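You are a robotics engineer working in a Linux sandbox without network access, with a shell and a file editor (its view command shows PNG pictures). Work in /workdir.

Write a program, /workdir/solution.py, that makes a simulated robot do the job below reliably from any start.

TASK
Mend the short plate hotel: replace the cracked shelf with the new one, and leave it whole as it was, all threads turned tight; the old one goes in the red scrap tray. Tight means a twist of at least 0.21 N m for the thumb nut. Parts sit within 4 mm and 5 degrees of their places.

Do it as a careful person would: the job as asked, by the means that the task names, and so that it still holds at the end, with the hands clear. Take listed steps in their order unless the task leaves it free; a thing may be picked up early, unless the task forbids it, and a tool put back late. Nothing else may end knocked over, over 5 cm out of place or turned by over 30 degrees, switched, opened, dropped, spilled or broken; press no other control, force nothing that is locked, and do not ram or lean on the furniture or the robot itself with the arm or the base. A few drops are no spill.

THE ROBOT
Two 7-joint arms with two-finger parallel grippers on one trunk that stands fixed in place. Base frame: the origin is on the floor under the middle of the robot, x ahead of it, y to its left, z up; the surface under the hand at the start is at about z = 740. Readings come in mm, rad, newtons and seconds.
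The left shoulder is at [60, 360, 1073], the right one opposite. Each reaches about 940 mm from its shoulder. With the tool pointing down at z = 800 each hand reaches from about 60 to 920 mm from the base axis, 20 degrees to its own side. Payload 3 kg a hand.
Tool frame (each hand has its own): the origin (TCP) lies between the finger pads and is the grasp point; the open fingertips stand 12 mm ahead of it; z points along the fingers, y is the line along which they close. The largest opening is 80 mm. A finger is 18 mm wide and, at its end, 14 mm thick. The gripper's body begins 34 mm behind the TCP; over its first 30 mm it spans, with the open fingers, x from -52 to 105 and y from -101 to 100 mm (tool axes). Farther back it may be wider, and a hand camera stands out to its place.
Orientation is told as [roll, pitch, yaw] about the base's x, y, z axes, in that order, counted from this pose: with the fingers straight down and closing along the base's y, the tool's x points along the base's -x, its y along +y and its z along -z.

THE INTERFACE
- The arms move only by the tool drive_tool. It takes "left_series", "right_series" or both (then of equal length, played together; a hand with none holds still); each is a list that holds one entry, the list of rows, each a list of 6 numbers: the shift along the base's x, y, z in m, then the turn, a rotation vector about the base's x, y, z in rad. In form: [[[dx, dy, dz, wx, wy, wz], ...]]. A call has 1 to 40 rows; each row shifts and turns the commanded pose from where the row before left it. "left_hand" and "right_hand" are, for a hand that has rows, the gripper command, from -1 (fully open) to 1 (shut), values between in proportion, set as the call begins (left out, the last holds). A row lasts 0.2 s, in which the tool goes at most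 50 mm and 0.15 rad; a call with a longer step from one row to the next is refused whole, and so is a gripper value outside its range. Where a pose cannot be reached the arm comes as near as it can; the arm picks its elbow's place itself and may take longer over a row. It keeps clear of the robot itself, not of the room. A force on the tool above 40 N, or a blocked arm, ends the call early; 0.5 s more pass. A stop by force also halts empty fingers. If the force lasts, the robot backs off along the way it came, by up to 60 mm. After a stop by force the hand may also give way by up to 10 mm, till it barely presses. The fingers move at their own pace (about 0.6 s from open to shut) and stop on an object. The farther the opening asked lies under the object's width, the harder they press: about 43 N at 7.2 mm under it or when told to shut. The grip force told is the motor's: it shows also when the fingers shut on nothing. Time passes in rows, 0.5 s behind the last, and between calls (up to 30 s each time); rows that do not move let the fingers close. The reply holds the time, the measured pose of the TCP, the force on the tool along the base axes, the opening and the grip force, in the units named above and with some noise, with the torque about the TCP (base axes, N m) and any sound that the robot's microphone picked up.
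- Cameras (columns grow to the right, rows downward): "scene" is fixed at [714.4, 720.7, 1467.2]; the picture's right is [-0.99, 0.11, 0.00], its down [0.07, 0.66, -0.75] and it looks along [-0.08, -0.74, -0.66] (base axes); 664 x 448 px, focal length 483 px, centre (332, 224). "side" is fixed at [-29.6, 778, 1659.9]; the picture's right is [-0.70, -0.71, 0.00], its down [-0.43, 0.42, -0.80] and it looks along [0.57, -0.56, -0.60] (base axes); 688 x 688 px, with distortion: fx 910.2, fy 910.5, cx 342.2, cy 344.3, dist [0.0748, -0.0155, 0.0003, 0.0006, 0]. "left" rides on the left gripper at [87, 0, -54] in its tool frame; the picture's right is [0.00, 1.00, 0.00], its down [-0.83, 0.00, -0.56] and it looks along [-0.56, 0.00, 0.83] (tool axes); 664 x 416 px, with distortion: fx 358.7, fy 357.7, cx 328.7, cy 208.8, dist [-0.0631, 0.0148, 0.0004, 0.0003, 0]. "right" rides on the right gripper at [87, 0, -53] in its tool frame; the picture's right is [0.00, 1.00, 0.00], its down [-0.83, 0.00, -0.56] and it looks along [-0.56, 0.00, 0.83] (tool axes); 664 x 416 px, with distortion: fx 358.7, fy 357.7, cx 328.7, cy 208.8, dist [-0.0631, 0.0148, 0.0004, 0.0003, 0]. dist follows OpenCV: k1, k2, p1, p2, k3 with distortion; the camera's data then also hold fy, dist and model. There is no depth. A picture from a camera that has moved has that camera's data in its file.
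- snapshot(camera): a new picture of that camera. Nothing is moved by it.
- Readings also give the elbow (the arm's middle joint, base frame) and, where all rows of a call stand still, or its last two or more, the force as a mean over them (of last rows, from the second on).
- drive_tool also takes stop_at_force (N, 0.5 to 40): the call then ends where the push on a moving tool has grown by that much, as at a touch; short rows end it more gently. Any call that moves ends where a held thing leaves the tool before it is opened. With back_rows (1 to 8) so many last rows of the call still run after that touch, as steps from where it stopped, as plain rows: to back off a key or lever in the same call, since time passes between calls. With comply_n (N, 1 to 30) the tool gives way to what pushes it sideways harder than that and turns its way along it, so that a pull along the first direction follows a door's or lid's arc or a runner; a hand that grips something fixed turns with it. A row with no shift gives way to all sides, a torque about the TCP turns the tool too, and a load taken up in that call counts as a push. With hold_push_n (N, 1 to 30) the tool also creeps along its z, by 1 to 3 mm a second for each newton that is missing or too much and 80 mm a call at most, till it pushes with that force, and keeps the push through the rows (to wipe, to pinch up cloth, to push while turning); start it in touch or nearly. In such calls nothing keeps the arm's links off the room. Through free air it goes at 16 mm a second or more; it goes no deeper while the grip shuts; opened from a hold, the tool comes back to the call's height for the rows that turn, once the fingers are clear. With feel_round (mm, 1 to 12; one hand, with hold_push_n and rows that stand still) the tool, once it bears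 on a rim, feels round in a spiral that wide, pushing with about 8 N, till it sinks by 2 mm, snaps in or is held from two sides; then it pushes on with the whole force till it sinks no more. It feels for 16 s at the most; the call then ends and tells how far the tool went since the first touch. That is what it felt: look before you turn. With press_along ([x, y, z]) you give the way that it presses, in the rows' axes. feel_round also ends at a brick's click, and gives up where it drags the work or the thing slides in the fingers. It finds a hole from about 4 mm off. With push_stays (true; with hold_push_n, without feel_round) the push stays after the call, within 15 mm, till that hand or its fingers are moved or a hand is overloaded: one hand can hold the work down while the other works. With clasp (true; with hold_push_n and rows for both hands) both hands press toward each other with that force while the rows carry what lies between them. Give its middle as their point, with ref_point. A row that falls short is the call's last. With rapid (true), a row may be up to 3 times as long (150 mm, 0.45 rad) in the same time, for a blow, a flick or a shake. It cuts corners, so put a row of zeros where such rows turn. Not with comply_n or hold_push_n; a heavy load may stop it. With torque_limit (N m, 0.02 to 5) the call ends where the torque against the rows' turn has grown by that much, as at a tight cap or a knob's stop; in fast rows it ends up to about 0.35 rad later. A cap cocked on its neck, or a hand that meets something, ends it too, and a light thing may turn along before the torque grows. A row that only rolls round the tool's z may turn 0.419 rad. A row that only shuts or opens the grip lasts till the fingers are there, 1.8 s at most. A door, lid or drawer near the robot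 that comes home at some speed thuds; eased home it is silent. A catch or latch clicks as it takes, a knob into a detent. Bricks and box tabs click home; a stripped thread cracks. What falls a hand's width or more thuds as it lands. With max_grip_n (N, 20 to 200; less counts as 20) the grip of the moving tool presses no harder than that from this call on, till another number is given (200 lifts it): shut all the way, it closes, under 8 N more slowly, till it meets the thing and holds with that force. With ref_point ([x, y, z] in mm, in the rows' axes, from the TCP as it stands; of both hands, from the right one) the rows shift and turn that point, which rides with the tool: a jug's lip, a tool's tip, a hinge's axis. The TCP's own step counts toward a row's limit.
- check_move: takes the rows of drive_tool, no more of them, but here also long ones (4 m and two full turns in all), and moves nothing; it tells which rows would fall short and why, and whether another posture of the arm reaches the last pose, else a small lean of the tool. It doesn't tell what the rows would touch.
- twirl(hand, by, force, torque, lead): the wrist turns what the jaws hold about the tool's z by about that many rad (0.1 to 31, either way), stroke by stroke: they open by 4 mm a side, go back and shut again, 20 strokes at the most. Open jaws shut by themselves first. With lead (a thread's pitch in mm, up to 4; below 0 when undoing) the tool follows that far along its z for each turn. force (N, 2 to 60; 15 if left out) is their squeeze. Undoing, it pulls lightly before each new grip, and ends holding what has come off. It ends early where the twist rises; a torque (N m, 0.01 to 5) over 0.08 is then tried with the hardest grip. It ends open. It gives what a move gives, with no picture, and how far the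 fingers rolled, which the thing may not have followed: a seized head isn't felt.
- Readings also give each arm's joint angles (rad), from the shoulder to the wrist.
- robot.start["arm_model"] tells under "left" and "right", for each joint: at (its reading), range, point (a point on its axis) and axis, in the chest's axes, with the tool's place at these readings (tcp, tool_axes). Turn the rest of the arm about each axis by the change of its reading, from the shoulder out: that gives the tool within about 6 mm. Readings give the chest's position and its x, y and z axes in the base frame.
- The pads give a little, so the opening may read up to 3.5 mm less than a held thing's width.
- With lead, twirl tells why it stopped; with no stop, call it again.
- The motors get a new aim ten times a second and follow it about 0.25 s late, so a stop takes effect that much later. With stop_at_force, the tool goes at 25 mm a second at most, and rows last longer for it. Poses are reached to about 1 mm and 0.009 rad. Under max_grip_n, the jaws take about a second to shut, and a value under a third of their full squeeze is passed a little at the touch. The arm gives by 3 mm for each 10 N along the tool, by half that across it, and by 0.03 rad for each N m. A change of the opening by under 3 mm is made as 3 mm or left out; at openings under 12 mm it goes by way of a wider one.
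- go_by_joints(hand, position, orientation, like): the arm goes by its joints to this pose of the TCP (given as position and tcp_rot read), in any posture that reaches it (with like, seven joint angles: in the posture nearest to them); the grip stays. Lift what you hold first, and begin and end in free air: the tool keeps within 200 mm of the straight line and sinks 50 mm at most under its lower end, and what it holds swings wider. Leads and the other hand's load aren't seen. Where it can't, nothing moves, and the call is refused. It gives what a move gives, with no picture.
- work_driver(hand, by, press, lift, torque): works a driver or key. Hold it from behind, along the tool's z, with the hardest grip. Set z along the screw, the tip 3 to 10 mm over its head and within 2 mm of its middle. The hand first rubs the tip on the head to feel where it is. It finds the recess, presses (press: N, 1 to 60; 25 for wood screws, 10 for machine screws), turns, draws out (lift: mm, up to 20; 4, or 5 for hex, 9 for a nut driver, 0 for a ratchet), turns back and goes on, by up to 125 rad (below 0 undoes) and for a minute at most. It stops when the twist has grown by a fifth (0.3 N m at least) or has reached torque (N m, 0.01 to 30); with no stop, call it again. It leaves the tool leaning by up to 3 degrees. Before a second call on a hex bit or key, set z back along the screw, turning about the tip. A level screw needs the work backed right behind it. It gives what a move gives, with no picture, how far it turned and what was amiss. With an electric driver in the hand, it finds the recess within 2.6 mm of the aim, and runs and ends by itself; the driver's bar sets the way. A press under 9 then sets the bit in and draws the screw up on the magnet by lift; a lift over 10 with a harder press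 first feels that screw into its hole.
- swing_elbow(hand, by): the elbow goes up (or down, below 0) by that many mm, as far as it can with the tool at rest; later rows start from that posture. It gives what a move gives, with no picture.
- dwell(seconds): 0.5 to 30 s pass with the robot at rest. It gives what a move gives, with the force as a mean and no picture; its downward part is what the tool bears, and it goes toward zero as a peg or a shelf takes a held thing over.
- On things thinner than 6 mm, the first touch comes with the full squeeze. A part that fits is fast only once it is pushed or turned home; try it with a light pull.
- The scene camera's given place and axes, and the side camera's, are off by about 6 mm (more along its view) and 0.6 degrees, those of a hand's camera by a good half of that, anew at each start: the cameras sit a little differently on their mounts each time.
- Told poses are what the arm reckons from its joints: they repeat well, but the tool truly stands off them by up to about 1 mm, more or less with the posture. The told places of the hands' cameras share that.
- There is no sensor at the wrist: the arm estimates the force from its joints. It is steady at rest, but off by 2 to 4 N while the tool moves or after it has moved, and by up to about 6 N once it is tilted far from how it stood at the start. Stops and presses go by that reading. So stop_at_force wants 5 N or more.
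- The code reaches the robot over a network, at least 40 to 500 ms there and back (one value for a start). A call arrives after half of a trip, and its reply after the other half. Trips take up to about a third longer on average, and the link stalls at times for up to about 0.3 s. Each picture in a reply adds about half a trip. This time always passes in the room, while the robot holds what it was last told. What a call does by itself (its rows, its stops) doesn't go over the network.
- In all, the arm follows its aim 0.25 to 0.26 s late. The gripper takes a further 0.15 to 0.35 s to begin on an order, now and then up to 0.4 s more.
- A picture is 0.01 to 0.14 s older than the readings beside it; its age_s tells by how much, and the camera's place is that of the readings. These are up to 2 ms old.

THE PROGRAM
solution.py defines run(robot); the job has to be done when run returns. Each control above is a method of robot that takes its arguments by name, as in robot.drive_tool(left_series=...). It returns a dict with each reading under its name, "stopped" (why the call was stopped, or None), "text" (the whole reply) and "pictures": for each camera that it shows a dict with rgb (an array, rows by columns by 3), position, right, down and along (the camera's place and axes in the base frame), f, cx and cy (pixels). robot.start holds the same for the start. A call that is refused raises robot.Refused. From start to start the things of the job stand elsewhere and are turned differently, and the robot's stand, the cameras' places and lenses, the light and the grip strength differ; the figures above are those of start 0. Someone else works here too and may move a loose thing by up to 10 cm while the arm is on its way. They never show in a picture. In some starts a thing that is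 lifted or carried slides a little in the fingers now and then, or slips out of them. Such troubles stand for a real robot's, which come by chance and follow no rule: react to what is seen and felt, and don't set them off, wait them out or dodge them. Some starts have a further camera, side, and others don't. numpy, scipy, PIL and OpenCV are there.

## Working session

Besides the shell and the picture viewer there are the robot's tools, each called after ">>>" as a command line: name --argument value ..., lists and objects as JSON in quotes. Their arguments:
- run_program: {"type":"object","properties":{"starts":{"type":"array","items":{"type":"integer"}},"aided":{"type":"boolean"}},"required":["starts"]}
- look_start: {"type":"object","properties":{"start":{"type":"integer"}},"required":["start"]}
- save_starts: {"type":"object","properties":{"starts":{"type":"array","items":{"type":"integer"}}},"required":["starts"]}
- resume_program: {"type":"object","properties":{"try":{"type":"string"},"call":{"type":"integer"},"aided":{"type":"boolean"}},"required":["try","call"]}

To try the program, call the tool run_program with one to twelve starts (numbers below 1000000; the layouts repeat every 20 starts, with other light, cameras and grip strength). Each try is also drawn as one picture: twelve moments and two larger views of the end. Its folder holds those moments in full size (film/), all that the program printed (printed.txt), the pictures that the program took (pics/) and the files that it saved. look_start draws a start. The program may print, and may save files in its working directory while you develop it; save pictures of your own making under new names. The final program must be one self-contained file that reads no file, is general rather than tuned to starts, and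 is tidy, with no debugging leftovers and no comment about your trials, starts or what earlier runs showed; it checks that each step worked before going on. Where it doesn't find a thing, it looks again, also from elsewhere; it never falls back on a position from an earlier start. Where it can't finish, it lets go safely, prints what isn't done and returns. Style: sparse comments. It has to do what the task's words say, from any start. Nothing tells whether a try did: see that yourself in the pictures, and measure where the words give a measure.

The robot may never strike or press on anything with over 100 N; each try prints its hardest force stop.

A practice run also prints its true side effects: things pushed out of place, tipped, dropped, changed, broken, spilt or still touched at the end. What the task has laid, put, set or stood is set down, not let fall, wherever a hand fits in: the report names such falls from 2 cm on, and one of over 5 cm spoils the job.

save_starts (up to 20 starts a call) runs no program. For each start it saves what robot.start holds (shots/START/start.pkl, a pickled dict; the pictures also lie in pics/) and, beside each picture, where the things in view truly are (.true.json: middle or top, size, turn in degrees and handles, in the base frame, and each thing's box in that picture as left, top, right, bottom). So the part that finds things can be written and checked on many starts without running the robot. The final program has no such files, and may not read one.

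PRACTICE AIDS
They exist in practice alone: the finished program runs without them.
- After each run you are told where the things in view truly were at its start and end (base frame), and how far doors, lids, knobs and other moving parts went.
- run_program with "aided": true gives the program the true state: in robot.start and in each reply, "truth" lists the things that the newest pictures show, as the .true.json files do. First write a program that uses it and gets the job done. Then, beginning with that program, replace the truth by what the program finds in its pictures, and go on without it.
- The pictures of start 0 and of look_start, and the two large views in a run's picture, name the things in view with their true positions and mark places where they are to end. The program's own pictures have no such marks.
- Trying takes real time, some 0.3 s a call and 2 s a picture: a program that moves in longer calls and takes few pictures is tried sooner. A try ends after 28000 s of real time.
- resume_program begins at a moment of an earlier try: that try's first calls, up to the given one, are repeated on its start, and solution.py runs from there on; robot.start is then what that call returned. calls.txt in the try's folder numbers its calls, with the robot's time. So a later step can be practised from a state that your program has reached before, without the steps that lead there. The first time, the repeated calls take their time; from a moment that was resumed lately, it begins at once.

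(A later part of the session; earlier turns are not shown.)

```bash
cd /workdir; mkdir -p v; cat > mont.py <<'E'
import sys,cv2,numpy as np
def mont(files,out,cols=3,w=664,labels=None):
    ims=[]
    for i,f in enumerate(files):
        im=cv2.imread(f) if isinstance(f,str) else f
        s=w/im.shape[1]
        im=cv2.resize(im,None,fx=s,fy=s,interpolation=cv2.INTER_AREA if s<1 else cv2.INTER_CUBIC)
        lab=labels[i] if labels else (f[-28:] if isinstance(f,str) else str(i))
        cv2.putText(im,lab,(4,14),0,0.5,(0,255,255),1)
        ims.append(im)
    h=max(i.shape[0] for i in ims)
    rows=(len(ims)+cols-1)//cols
    M=np.zeros((rows*h,cols*w,3),np.uint8)
    for i,im in enumerate(ims):
        M[(i//cols)*h:(i//cols)*h+im.shape[0],(i%cols)*w:(i%cols)*w+im.shape[1]]=im[:,:w]
    cv2.imwrite(out,M)
if __name__=='__main__':
    mont(sys.argv[4:],sys.argv[1],int(sys.argv[2]),int(sys.argv[3]))
E
python3 mont.py v/a.png 4 500 $(for i in $(seq 0 19); do echo shots/$i/pics/000_scene.png; done)
```

```text
(no output)
```

View /workdir/v/a.png

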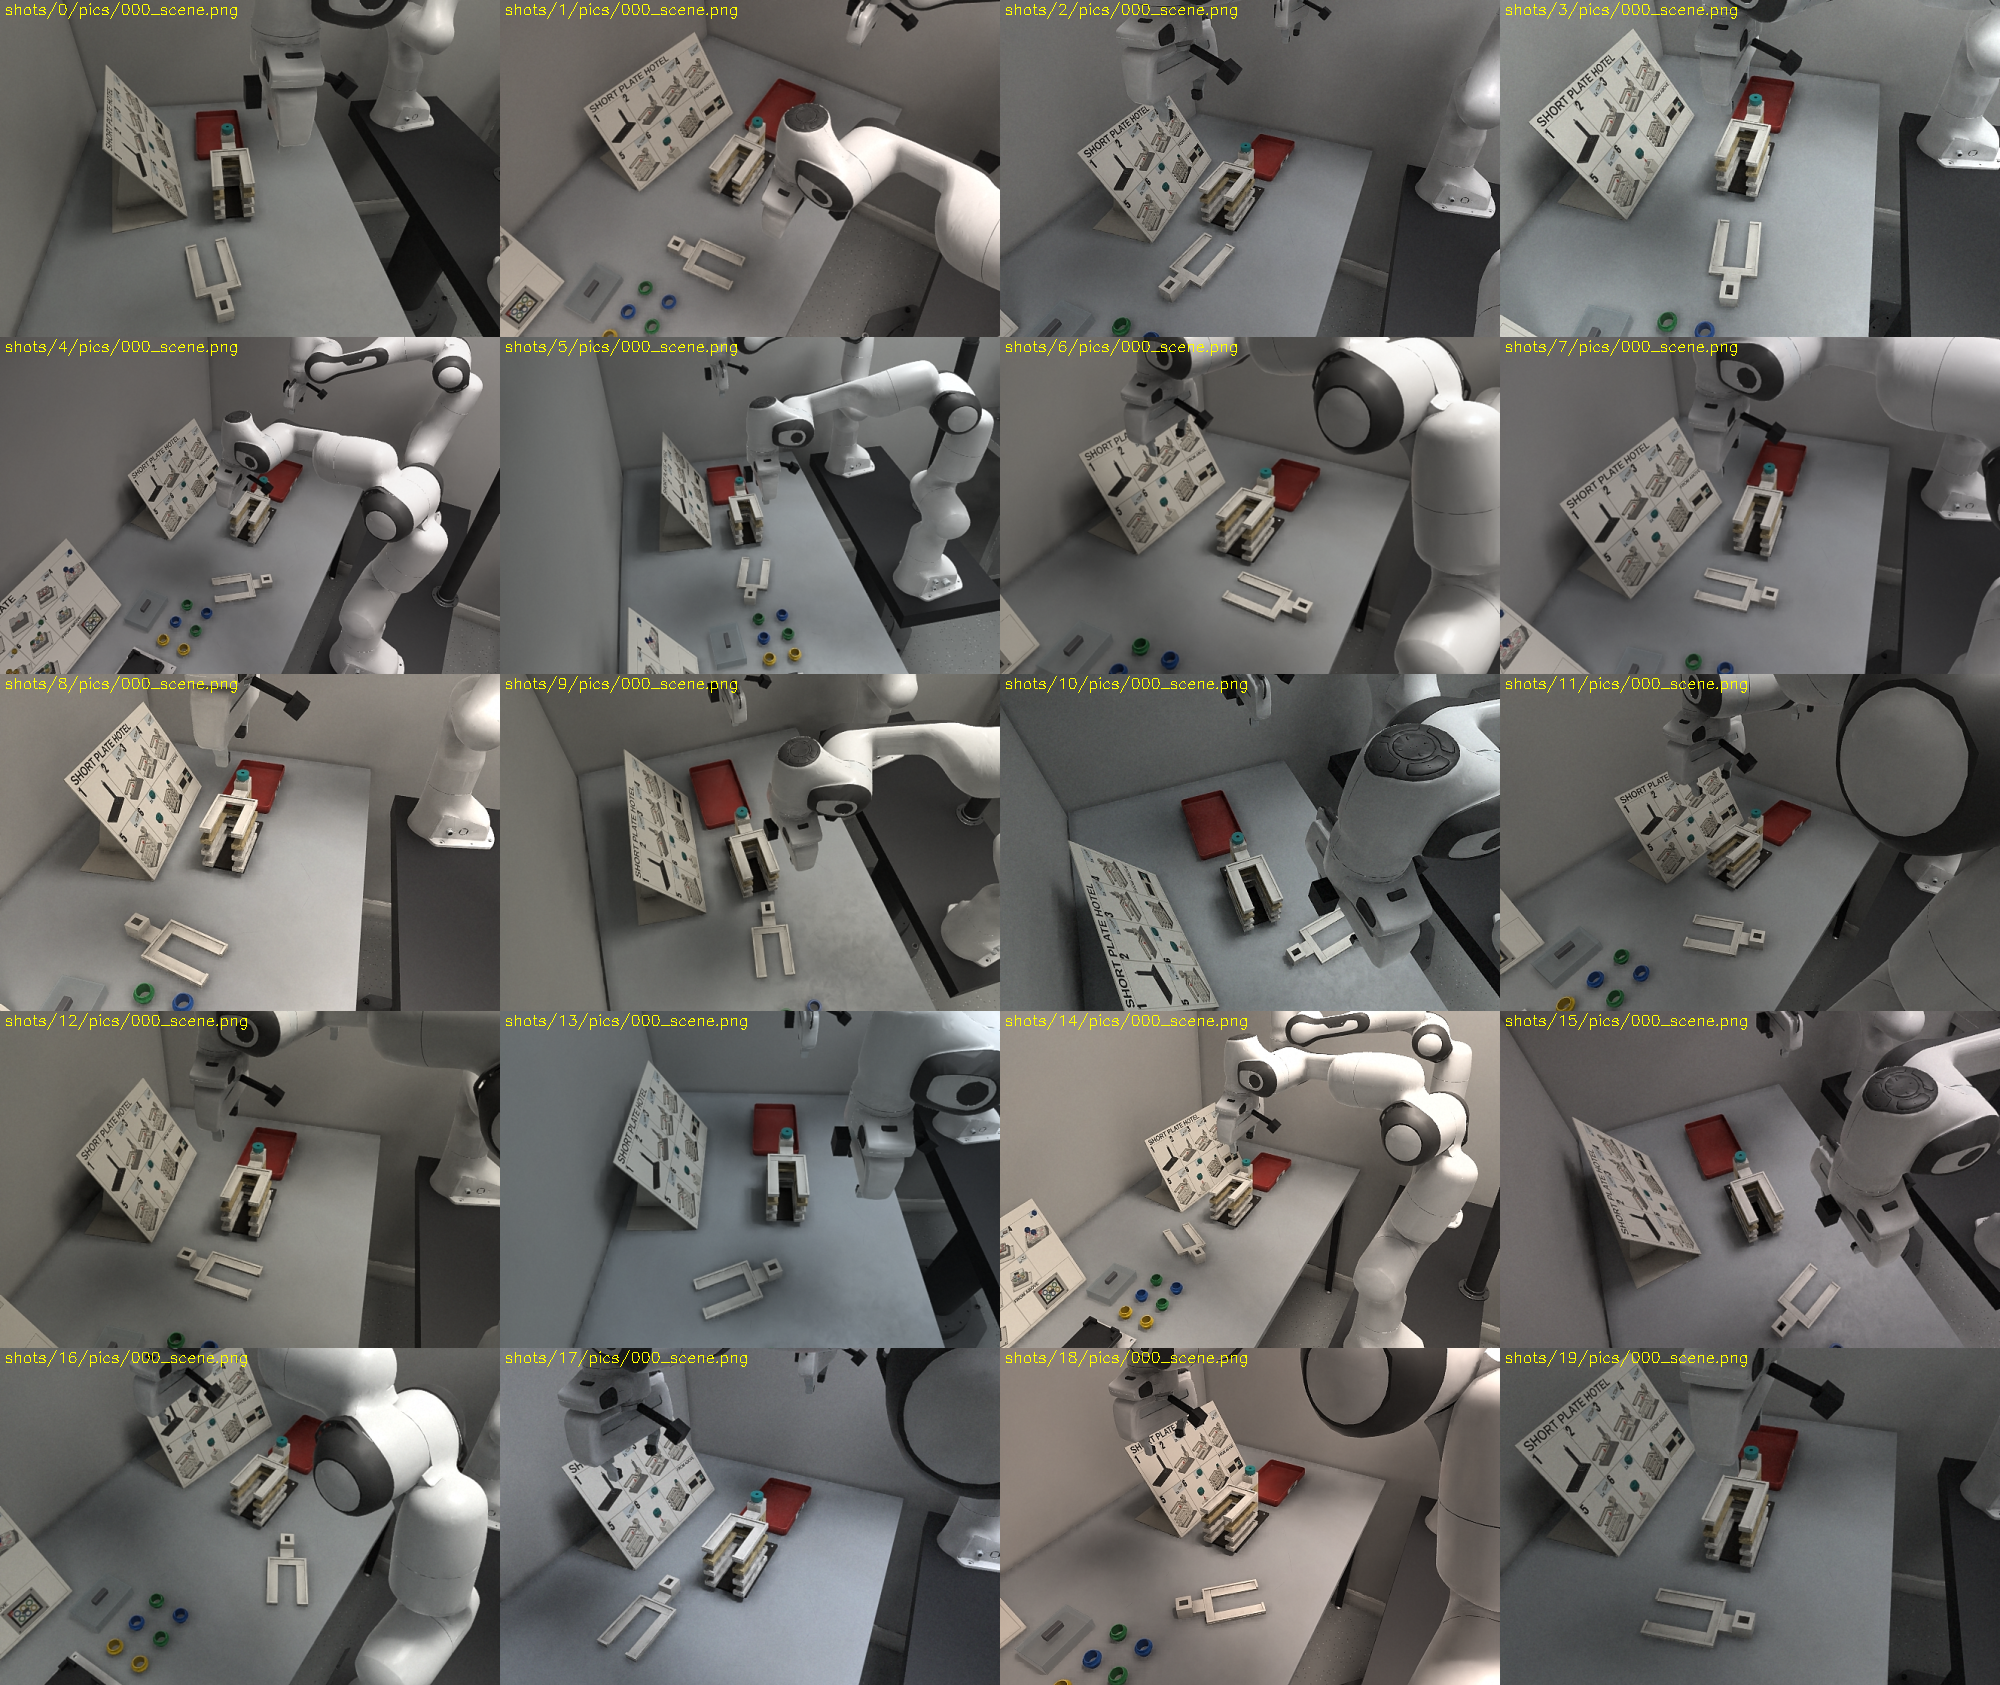

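```bash
cd /workdir; cat > base.py <<'E'
import math, time
import numpy as np, cv2
from scipy.spatial.transform import Rotation as Rot
R0=np.diag([-1.,1.,-1.])
def rpy(r,p,y): return Rot.from_euler('xyz',[r,p,y]).as_matrix()@R0
class Arm:
    def __init__(s,robot,side):
        s.r=robot; s.side=side; s.last=robot.start
        s.sync()
    def sync(s):
        s.p=np.array(s.last[s.side+'_position'],float); s.R=rpy(*s.last[s.side+'_tcp_rot'])
    def go(s,p=None,R=None,step=40,turn=0.14,grip=None,hold=0,**k):
        p=s.p if p is None else np.array(p,float); R=s.R if R is None else R
        w=Rot.from_matrix(R@s.R.T).as_rotvec(); d=p-s.p
        n=max(1,int(math.ceil(max(np.linalg.norm(d)/step,np.linalg.norm(w)/turn))))
        rows=[list(d/n/1000)+list(w/n)]*n+[[0]*6]*hold
        while rows:
            a={s.side+'_series':[rows[:40]]}; rows=rows[40:]
            if grip is not None: a[s.side+'_hand']=grip
            s.last=s.r.drive_tool(**a,**k)
            if s.last['stopped']: break
        s.p=p; s.R=R
        L=s.last
        print(s.side,'t',L['time_s'],'want',p.round(1),'at',L[s.side+'_position'],L[s.side+'_tcp_rot'],'F',L[s.side+'_wrist_force'],'M',L[s.side+'_moment'],'w',L[s.side+'_grip_width'],L[s.side+'_finger_force'],L['stopped'],list(L['pictures']))
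        if L['stopped']: s.sync()
        return L
    def snap(s):
        return s.r.snapshot(camera=s.side)
E
cat base.py > solution.py; cat >> solution.py <<'E'
def run(robot):
    R=Arm(robot,'right'); L=Arm(robot,'left')
    r=R.go([700,-120,1020],rpy(0,-0.55,0)); print(r['text']); r=R.snap(); print(r['text'])
    R.go([740,-60,1000],rpy(0,-0.6,0)); R.snap()
    R.go([740,-200,1000],rpy(0,-0.6,0)); R.snap()
    R.go([675,-105,1000],rpy(0,0,0)); R.snap()
    R.go([675,-105,950],rpy(0,0,0)); R.snap()
    R.go([540,-105,950],rpy(0,0,0)); R.snap()
    R.go([590,-105,880],rpy(0,-0.5,0)); R.snap()
    R.go([590,-20,880],rpy(0,-0.5,0)); R.snap()
    R.go([540,-105,1000],rpy(0,0,0))
    R.go([540,-300,1100],rpy(0,0,0))
    L.go([720,260,900],rpy(0,0,0)); L.snap()
    L.go([720,325,830],rpy(0,0,0)); L.snap()
    L.go([720,235,830],rpy(0,0,0)); L.snap()
    L.go([720,325,830],rpy(0,0,-1.4)); L.snap()
    L.go([720,325,830],rpy(0,0,1.4)); L.snap()
E
```

```text
(no output)
```

>>> run_program --starts '[0]' --aided true

```text
start 0: the program ran to its end; ended at 33 s after 28 calls; force stops 0; side effects: none; picture: runs/002_start0/film.png
truly, at the start (base frame, mm): shelf middle [675.0, -21.0, 777.0], turned -90.0 degrees; shelf middle [675.0, -21.0, 812.0], turned -90.0 degrees; new shelf middle [735.0, 245.0, 757.0], turned 100.0 degrees; shelf middle [675.0, -21.0, 882.0], turned -90.0 degrees; thumb nut middle [675.0, -105.0, 910.0], turned -90.0 degrees; cracked shelf middle [675.0, -21.0, 847.0], turned -90.0 degrees; scrap top [695.0, -310.0, 744.0], turned -90.0 degrees; blue well insert middle [640.0, 420.0, 753.0], turned -90.0 degrees; green well insert middle [715.0, 420.0, 753.0], turned -90.0 degrees
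truly, at the end (base frame, mm): shelf middle [675.0, -21.0, 777.0], turned -90.0 degrees; shelf middle [675.0, -21.0, 812.0], turned -90.0 degrees; new shelf middle [735.0, 245.0, 757.0], turned 100.0 degrees; shelf middle [675.0, -21.0, 882.0], turned -90.0 degrees; thumb nut middle [675.0, -105.0, 910.0], turned -90.0 degrees; cracked shelf middle [675.0, -21.0, 847.0], turned -90.0 degrees; scrap top [695.0, -310.0, 744.0], turned -90.0 degrees; green well insert middle [715.0, 420.0, 753.0], turned -90.0 degrees; blue well insert middle [640.0, 420.0, 753.0], turned -90.0 degrees; blue well insert middle [715.0, 492.0, 753.0], turned -90.0 degrees; green well insert middle [640.0, 492.0, 753.0], turned -90.0 degrees; deep lid middle [825.0, 495.0, 764.0], turned -88.0 degrees; yellow well insert middle [715.0, 565.0, 753.0], turned -90.0 degrees; yellow well insert middle [640.0, 565.0, 753.0], turned -90.0 degrees; red scrap tray middle [695.0, -310.0, 755.0], turned -90.0 degrees
.1, 1388.0]
right_position: [699.2, -120.8, 1020.9]
right_tcp_rot: [-0.002, -0.548, 0.0]
right_wrist_force: [0.0, -0.1, 0.2]
right_moment: [-0.12, 0.36, -0.16]
right_grip_width: 79.9
right_finger_force: 0.0
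right_joint angles: [0.206, 0.283, 0.155, 1.998, -0.592, 0.403, 0.84]
right_elbow: [220.0, -314.0, 1354.1]
right joints allow a turn about the tool's z of: [2.269, -4.712]
chest position: [0.1, -0.1, 1073.0]
chest axes: [[1.0, 0.0001, 0.0], [-0.0001, 1.0, 0.0], [0.0, 0.0, 1.0]]
taken
right t 4.4 want [ 740.  -60. 1000.] at [739.1, -60.1, 1000.6] [0.002, -0.595, -0.005] F [0.7, -0.1, 0.0] M [0.0, 0.13, 0.06] w 79.9 0.0 None []
right t 6.0 want [ 740. -200. 1000.] at [739.4, -200.0, 1000.1] [0.005, -0.601, -0.002] F [0.4, -2.0, 1.1] M [0.15, 0.34, 0.23] w 79.9 0.1 None []
right t 8.0 want [ 675. -105. 1000.] at [674.3, -105.2, 1000.8] [-0.004, -0.002, 0.002] F [0.4, -0.6, 0.5] M [0.04, 0.2, 0.08] w 79.9 0.0 None []
right t 9.4 want [ 675. -105.  950.] at [674.3, -105.1, 950.8] [-0.004, -0.002, 0.002] F [-0.3, 1.2, 0.0] M [-0.27, -0.05, -0.07] w 79.9 0.1 None []
right t 11.8 want [ 540. -105.  950.] at [540.3, -104.6, 950.1] [-0.002, 0.0, 0.0] F [1.2, 1.4, 1.2] M [-0.21, 0.12, -0.03] w 79.9 0.2 None []
right t 14.3 want [ 590. -105.  880.] at [589.1, -105.1, 880.0] [0.002, -0.497, 0.002] F [-0.7, 1.3, 0.8] M [-0.27, 0.03, 0.06] w 79.9 0.0 None []
right t 15.7 want [590. -20. 880.] at [589.4, -20.5, 880.6] [-0.002, -0.498, 0.0] F [1.4, -1.2, -0.3] M [-0.03, 0.21, 0.29] w 79.9 0.0 None []
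right t 18.1 want [ 540. -105. 1000.] at [540.0, -104.9, 1000.5] [-0.002, -0.003, 0.004] F [1.0, -1.0, 0.2] M [0.0, 0.24, 0.08] w 79.9 0.0 None []
right t 20.0 want [ 540. -300. 1100.] at [539.9, -299.7, 1100.4] [0.002, -0.004, 0.004] F [0.2, 1.4, 0.9] M [-0.27, -0.08, -0.03] w 79.9 0.0 None []
left t 22.2 want [720. 260. 900.] at [719.5, 259.7, 899.8] [0.0, 0.002, 0.0] F [0.4, 0.1, 2.5] M [-0.21, 0.15, -0.1] w 79.9 0.1 None []
left t 23.7 want [720. 325. 830.] at [720.3, 324.0, 830.3] [-0.002, 0.0, -0.002] F [0.0, 0.0, 1.3] M [-0.14, -0.06, 0.09] w 79.9 0.1 None []
left t 25.3 want [720. 235. 830.] at [719.6, 235.7, 830.1] [0.003, 0.0, 0.0] F [0.6, 0.8, 0.8] M [-0.26, -0.16, 0.18] w 79.9 0.0 None []
left t 28.2 want [720. 325. 830.] at [719.9, 324.1, 829.6] [0.004, 0.0, -1.402] F [0.5, 0.1, 1.1] M [-0.29, 0.13, -0.07] w 79.9 0.0 None []
left t 33.0 want [720. 325. 830.] at [719.6, 324.5, 829.3] [0.005, 0.0, 1.401] F [1.5, 0.6, 0.6] M [-0.11, 0.14, 0.15] w 79.9 0.1 None []
```

```bash
cd /workdir; ls runs/002_start0 runs/002_start0/*/; head -60 runs/002_start0/printed.txt; cat runs/002_start0/calls.txt | cut -c1-200 | head
```

```text
runs/002_start0:
calls.txt
film
film.png
pics
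printed.txt
solution.py

runs/002_start0/film/:
00_0s.png
01_6s.png
02_6s.png
03_12s.png
04_12s.png
05_18s.png
06_18s.png
07_24s.png
08_24s.png
09_33s.png
10_33s.png
11_33s.png

runs/002_start0/pics/:
000_left.json
000_left.png
000_right.json
000_right.png
000_scene.json
000_scene.png
000_side.json
000_side.png
002_right.json
002_right.png
004_right.json
004_right.png
007_right.json
007_right.png
009_right.json
009_right.png
011_right.json
011_right.png
014_right.json
014_right.png
016_right.json
016_right.png
018_right.json
018_right.png
023_left.json
023_left.png
026_left.json
026_left.png
028_left.json
028_left.png
030_left.json
030_left.png
033_left.json
033_left.png
right t 3.0 want [ 700. -120. 1020.] at [699.2, -120.8, 1020.9] [-0.002, -0.548, 0.0] F [0.0, -0.1, 0.2] M [-0.12, 0.36, -0.16] w 79.9 0.0 None []
time_s: 3.0
left_position: [615.5, 260.0, 1157.5]
left_tcp_rot: [0.0, 0.0, 0.0]
left_wrist_force: [0.4, -0.2, 0.8]
left_moment: [-0.13, 0.08, -0.06]
left_grip_width: 79.9
left_finger_force: 0.2
left_joint angles: [0.138, 0.007, 0.042, 1.836, 0.0, 1.299, 0.178]
left_elbow: [142.9, 345.1, 1388.0]
right_position: [699.2, -120.8, 1020.9]
right_tcp_rot: [-0.002, -0.548, 0.0]
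right_wrist_force: [0.0, -0.1, 0.2]
right_moment: [-0.12, 0.36, -0.16]
right_grip_width: 79.9
right_finger_force: 0.0
right_joint angles: [0.206, 0.283, 0.155, 1.998, -0.592, 0.403, 0.84]
right_elbow: [220.0, -314.0, 1354.1]
right joints allow a turn about the tool's z of: [2.269, -4.712]
chest position: [0.1, -0.1, 1073.0]
chest axes: [[1.0, 0.0001, 0.0], [-0.0001, 1.0, 0.0], [0.0, 0.0, 1.0]]
taken
right t 4.4 want [ 740.  -60. 1000.] at [739.1, -60.1, 1000.6] [0.002, -0.595, -0.005] F [0.7, -0.1, 0.0] M [0.0, 0.13, 0.06] w 79.9 0.0 None []
right t 6.0 want [ 740. -200. 1000.] at [739.4, -200.0, 1000.1] [0.005, -0.601, -0.002] F [0.4, -2.0, 1.1] M [0.15, 0.34, 0.23] w 79.9 0.1 None []
right t 8.0 want [ 675. -105. 1000.] at [674.3, -105.2, 1000.8] [-0.004, -0.002, 0.002] F [0.4, -0.6, 0.5] M [0.04, 0.2, 0.08] w 79.9 0.0 None []
right t 9.4 want [ 675. -105.  950.] at [674.3, -105.1, 950.8] [-0.004, -0.002, 0.002] F [-0.3, 1.2, 0.0] M [-0.27, -0.05, -0.07] w 79.9 0.1 None []
right t 11.8 want [ 540. -105.  950.] at [540.3, -104.6, 950.1] [-0.002, 0.0, 0.0] F [1.2, 1.4, 1.2] M [-0.21, 0.12, -0.03] w 79.9 0.2 None []
right t 14.3 want [ 590. -105.  880.] at [589.1, -105.1, 880.0] [0.002, -0.497, 0.002] F [-0.7, 1.3, 0.8] M [-0.27, 0.03, 0.06] w 79.9 0.0 None []
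right t 15.7 want [590. -20. 880.] at [589.4, -20.5, 880.6] [-0.002, -0.498, 0.0] F [1.4, -1.2, -0.3] M [-0.03, 0.21, 0.29] w 79.9 0.0 None []
right t 18.1 want [ 540. -105. 1000.] at [540.0, -104.9, 1000.5] [-0.002, -0.003, 0.004] F [1.0, -1.0, 0.2] M [0.0, 0.24, 0.08] w 79.9 0.0 None []
right t 20.0 want [ 540. -300. 1100.] at [539.9, -299.7, 1100.4] [0.002, -0.004, 0.004] F [0.2, 1.4, 0.9] M [-0.27, -0.08, -0.03] w 79.9 0.0 None []
left t 22.2 want [720. 260. 900.] at [719.5, 259.7, 899.8] [0.0, 0.002, 0.0] F [0.4, 0.1, 2.5] M [-0.21, 0.15, -0.1] w 79.9 0.1 None []
left t 23.7 want [720. 325. 830.] at [720.3, 324.0, 830.3] [-0.002, 0.0, -0.002] F [0.0, 0.0, 1.3] M [-0.14, -0.06, 0.09] w 79.9 0.1 None []
left t 25.3 want [720. 235. 830.] at [719.6, 235.7, 830.1] [0.003, 0.0, 0.0] F [0.6, 0.8, 0.8] M [-0.26, -0.16, 0.18] w 79.9 0.0 None []
left t 28.2 want [720. 325. 830.] at [719.9, 324.1, 829.6] [0.004, 0.0, -1.402] F [0.5, 0.1, 1.1] M [-0.29, 0.13, -0.07] w 79.9 0.0 None []
left t 33.0 want [720. 325. 830.] at [719.6, 324.5, 829.3] [0.005, 0.0, 1.401] F [1.5, 0.6, 0.6] M [-0.11, 0.14, 0.15] w 79.9 0.1 None []
1 3.0 s drive_tool
2 3.1 s snapshot
3 4.4 s drive_tool
4 4.5 s snapshot
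5 6.0 s drive_tool
6 6.2 s snapshot
7 8.0 s drive_tool
8 8.2 s snapshot
9 9.4 s drive_tool
10 9.6 s snapshot
```

```bash
cd /workdir; python3 - <<'E'
import cv2
from mont import mont
P='runs/002_start0/pics/'
mont([cv2.rotate(cv2.imread(P+f),cv2.ROTATE_180) for f in ['002_right.png','004_right.png']],'v/a.png',1,1328)
mont([cv2.rotate(cv2.imread(P+f),cv2.ROTATE_180) for f in ['009_right.png','011_right.png','016_right.png','018_right.png']],'v/b.png',2,900)
mont([cv2.rotate(cv2.imread(P+f),cv2.ROTATE_180) for f in ['026_left.png','028_left.png','030_left.png','033_left.png']],'v/c.png',2,900)
E
```

```text
(no output)
```

View /workdir/v/a.png

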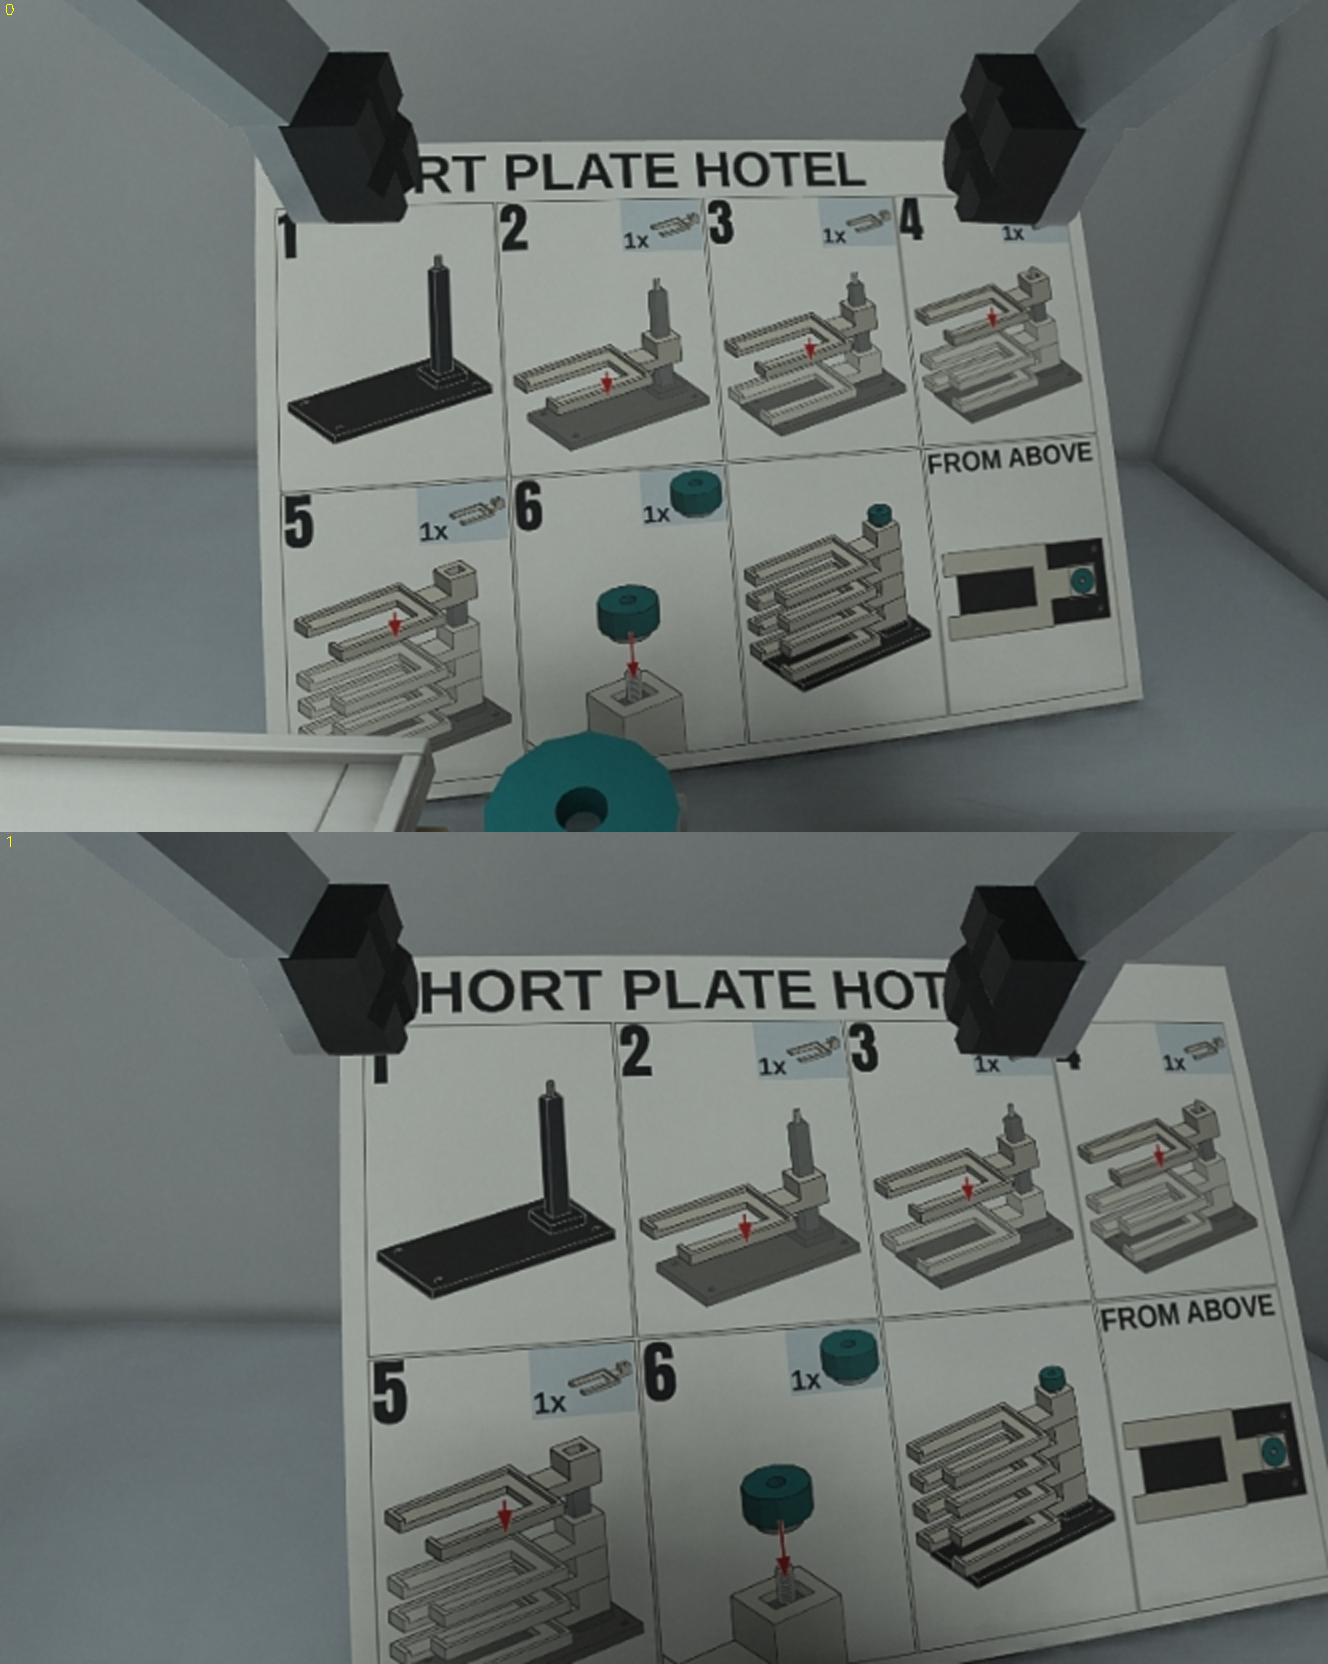

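View /workdir/v/b.png

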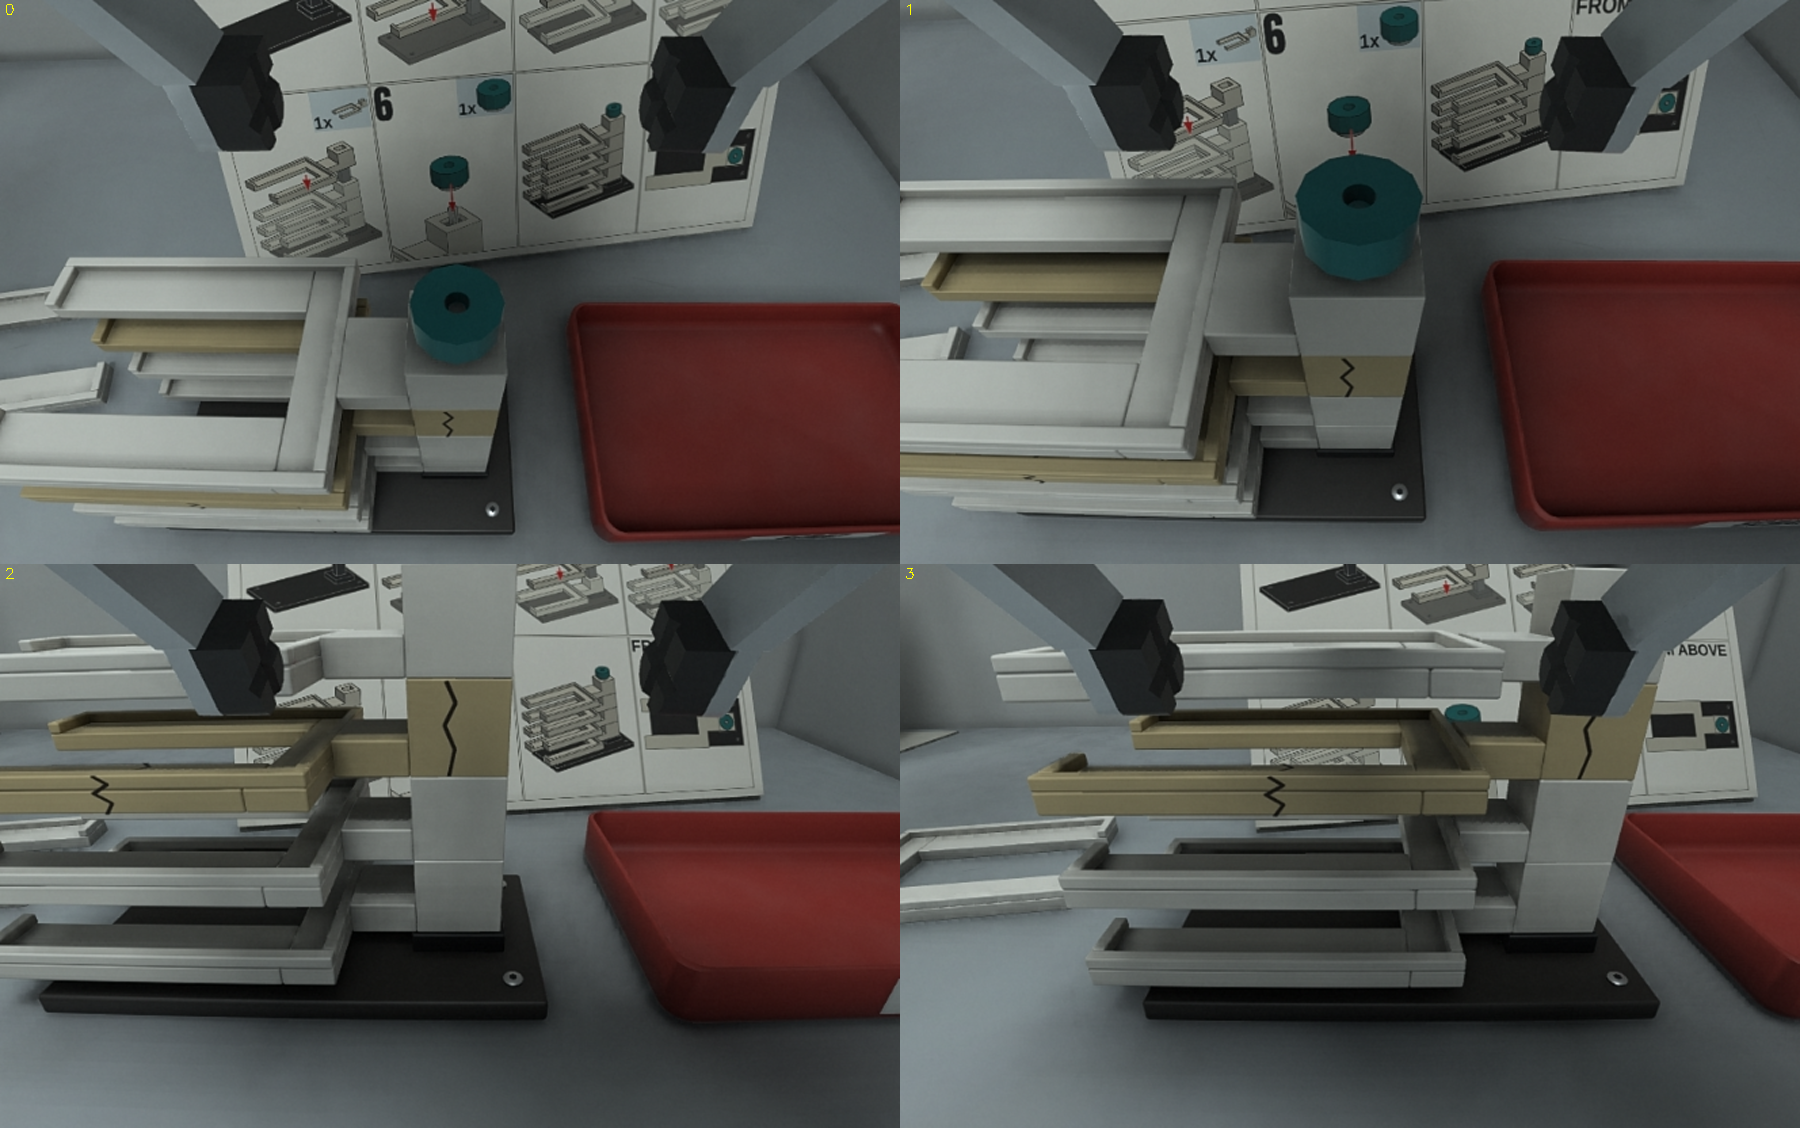

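View /workdir/v/c.png

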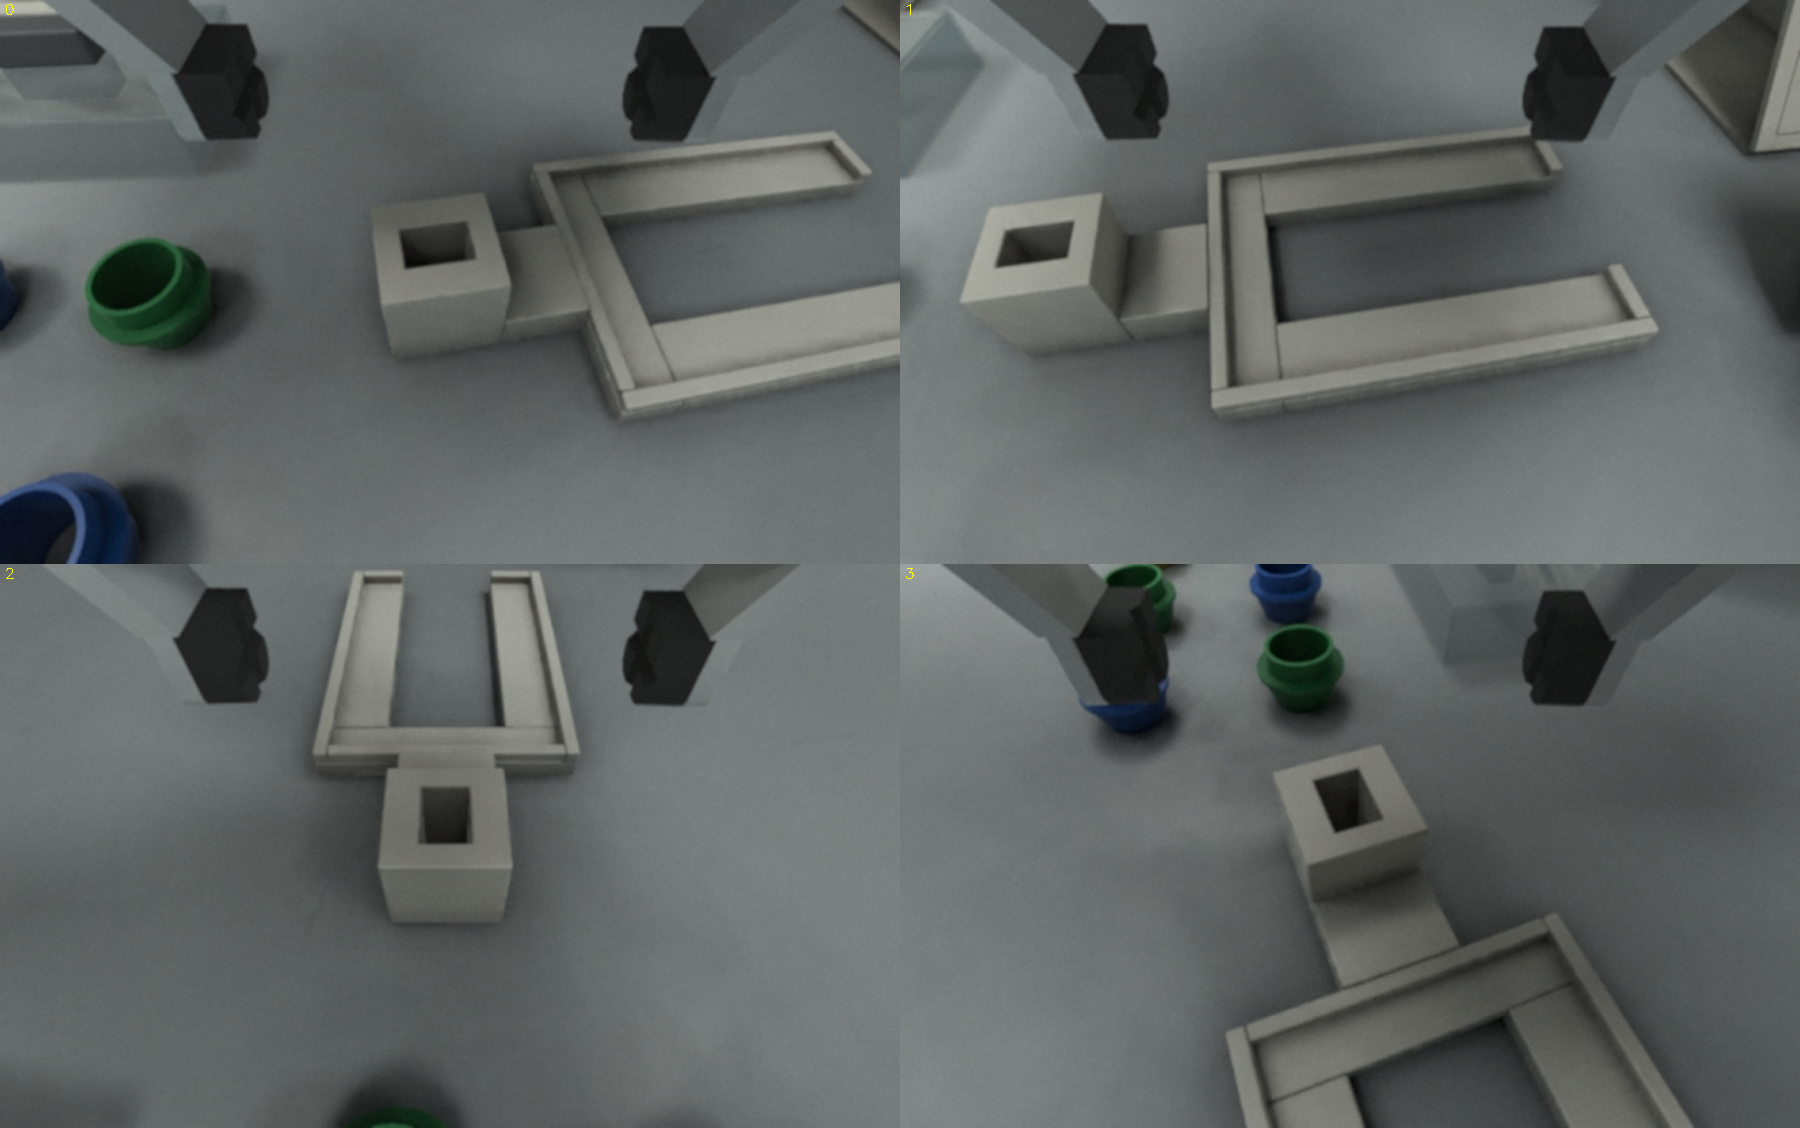

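```bash
cd /workdir; cat >> base.py <<'E'
def short(L,side):
    return ' '.join(str(x) for x in ['t',L['time_s'],'at',L[side+'_position'],L[side+'_tcp_rot'],'F',L[side+'_wrist_force'],'M',L[side+'_moment'],'w',L[side+'_grip_width'],L[side+'_finger_force'],L['stopped']])
def extra(L):
    return [l for l in L['text'].split('\n') if not l.startswith(('left_','right_','chest','time_s'))]
def tilted(heading,tilt):
    # heading: direction from block to fork
    return Rot.from_euler('z',heading+math.pi).as_matrix()@Rot.from_euler('y',tilt).as_matrix()@R0
E
cat base.py > solution.py; cat >> solution.py <<'E'
def run(robot):
    R=Arm(robot,'right'); L=Arm(robot,'left')
    L.go([500,450,1150])
    R.go([675,-105,960],rpy(0,0,0))
    R.go([675,-105,914],step=10,hold=2); R.snap()
    for i in range(4):
        r=robot.twirl(hand='right',by=-31,lead=-1.25,force=20)
        print(short(r,'right'),extra(r), [k for k in r if not k.startswith(('left','right'))]); R.last=r; R.sync()
        R.snap()
        if r['right_finger_force']>3: break
    R.go(R.p+[0,0,30],step=5); R.snap(); robot.snapshot(camera='scene'); robot.snapshot(camera='side')
    R.go([520,-250,950]); R.go([520,-250,770]); R.snap()
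    R.go([520,-250,750],step=2,stop_at_force=5)
    R.go(grip=-1,hold=4); R.snap()
    R.go([520,-250,830]); R.snap()
    R.go([520,-250,980])
    R.go([675,-105,960]); R.snap()
    R.go([675,-105,930]); R.snap()
    R.go([675,-105,960])
    R.go([675,-135,925],tilted(math.pi/2,0.75)); R.snap(); robot.snapshot(camera='scene'); robot.snapshot(camera='side')
    print(R.last['right_joint angles'])
E
```

```text
(no output)
```

>>> run_program --starts '[0]' --aided true

```text
start 0: the program ran to its end; ended at 214 s after 32 calls; force stops 0; side effects: none; picture: runs/003_start0/film.png
truly, at the start (base frame, mm): shelf middle [675.0, -21.0, 777.0], turned -90.0 degrees; shelf middle [675.0, -21.0, 812.0], turned -90.0 degrees; new shelf middle [735.0, 245.0, 757.0], turned 100.0 degrees; shelf middle [675.0, -21.0, 882.0], turned -90.0 degrees; thumb nut middle [675.0, -105.0, 910.0], turned -90.0 degrees; cracked shelf middle [675.0, -21.0, 847.0], turned -90.0 degrees; scrap top [695.0, -310.0, 744.0], turned -90.0 degrees; blue well insert middle [640.0, 420.0, 753.0], turned -90.0 degrees; green well insert middle [715.0, 420.0, 753.0], turned -90.0 degrees
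truly, at the end (base frame, mm): shelf middle [675.0, -21.0, 777.0], turned -90.0 degrees; shelf middle [675.0, -21.0, 811.0], turned -90.0 degrees; new shelf middle [735.0, 245.0, 757.0], turned 100.0 degrees; shelf middle [675.0, -21.0, 881.0], turned -90.0 degrees; thumb nut middle [524.0, -236.0, 749.0], turned -30.0 degrees; cracked shelf middle [675.0, -21.0, 846.0], turned -90.0 degrees; scrap top [695.0, -310.0, 744.0], turned -90.0 degrees; leaflet middle [926.0, -141.0, 873.0], turned -81.0 degrees; red scrap tray middle [695.0, -310.0, 755.0], turned -90.0 degrees; blue well insert middle [640.0, 420.0, 753.0], turned -90.0 degrees; green well insert middle [640.0, 492.0, 753.0], turned -90.0 degrees; yellow well insert middle [640.0, 565.0, 753.0], turned -90.0 degrees
, 'fingers rolled', 'strokes', 'truth', 'pictures']
right t 193.4 want [ 674.5 -104.7  960.1] at [674.1, -105.1, 959.8] [-0.002, -0.005, -2.084] F [1.7, 1.0, -0.6] M [-0.04, 0.25, 0.02] w 31.1 41.8 None []
right t 197.0 want [ 520. -250.  950.] at [523.1, -233.2, 948.8] [0.009, -0.005, -2.084] F [0.8, 0.8, -0.6] M [-0.25, 0.13, -0.03] w 31.1 41.7 stopped in row 6 (right hand): the arm was blocked (forearm on something outside); the commanded pose is now the measured one []
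right t 198.0 want [ 520. -250.  770.] at [522.5, -236.4, 931.7] [0.007, -0.018, -2.082] F [0.4, 1.8, -0.9] M [-0.17, 0.12, 0.08] w 31.1 42.0 stopped in row 2 (right hand): the arm was blocked; the commanded pose is now the measured one []
right t 200.0 want [ 520. -250.  750.] at [523.4, -236.3, 931.5] [0.012, -0.019, -2.08] F [1.5, 1.8, 0.2] M [-0.29, 0.24, 0.01] w 31.1 41.6 stopped in row 2 (right hand): the arm was blocked; the commanded pose is now the measured one []
right t 202.3 want [ 523.4 -236.3  931.5] at [523.4, -236.4, 931.4] [0.012, -0.019, -2.08] F [1.5, 1.9, 0.4] M [-0.3, 0.24, 0.02] w 79.9 0.0 None []
right t 204.3 want [ 520. -250.  830.] at [522.5, -239.1, 910.0] [0.021, -0.034, -2.073] F [0.4, 0.6, 0.8] M [0.03, 0.19, 0.27] w 79.9 0.1 stopped in row 3 (right hand): the arm was blocked (forearm on something outside); the commanded pose is now the measured one []
right t 206.4 want [ 520. -250.  980.] at [520.4, -240.3, 931.7] [0.024, -0.033, -2.07] F [0.7, 0.8, 0.4] M [0.03, 0.07, 0.09] w 79.9 0.1 stopped in row 2 (right hand): the arm was blocked (forearm on something outside); the commanded pose is now the measured one []
right t 208.3 want [ 675. -105.  960.] at [551.0, -215.1, 939.1] [0.029, -0.036, -2.066] F [-0.1, 1.1, -0.1] M [-0.16, 0.18, -0.09] w 79.9 0.1 stopped in row 3 (right hand): the arm was blocked; the commanded pose is now the measured one []
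right t 210.3 want [ 675. -105.  930.] at [674.5, -105.8, 929.6] [0.028, -0.038, -2.068] F [-1.3, 0.6, 1.3] M [0.08, 0.03, 0.04] w 79.9 0.1 None []
right t 211.3 want [ 675. -105.  960.] at [675.2, -105.6, 960.3] [0.029, -0.037, -2.066] F [0.4, 0.4, 1.0] M [-0.03, 0.15, 0.08] w 79.9 0.1 None []
right t 213.5 want [ 675. -135.  925.] at [673.0, -99.9, 948.5] [-0.019, 0.216, -1.896] F [1.5, -0.6, 0.3] M [-0.08, -0.01, 0.15] w 79.9 0.1 stopped in row 4 (right hand): the arm was blocked (forearm on something outside); the commanded pose is now the measured one []
[-0.592, 0.829, 1.138, 1.801, -0.726, 0.909, -3.599]
```

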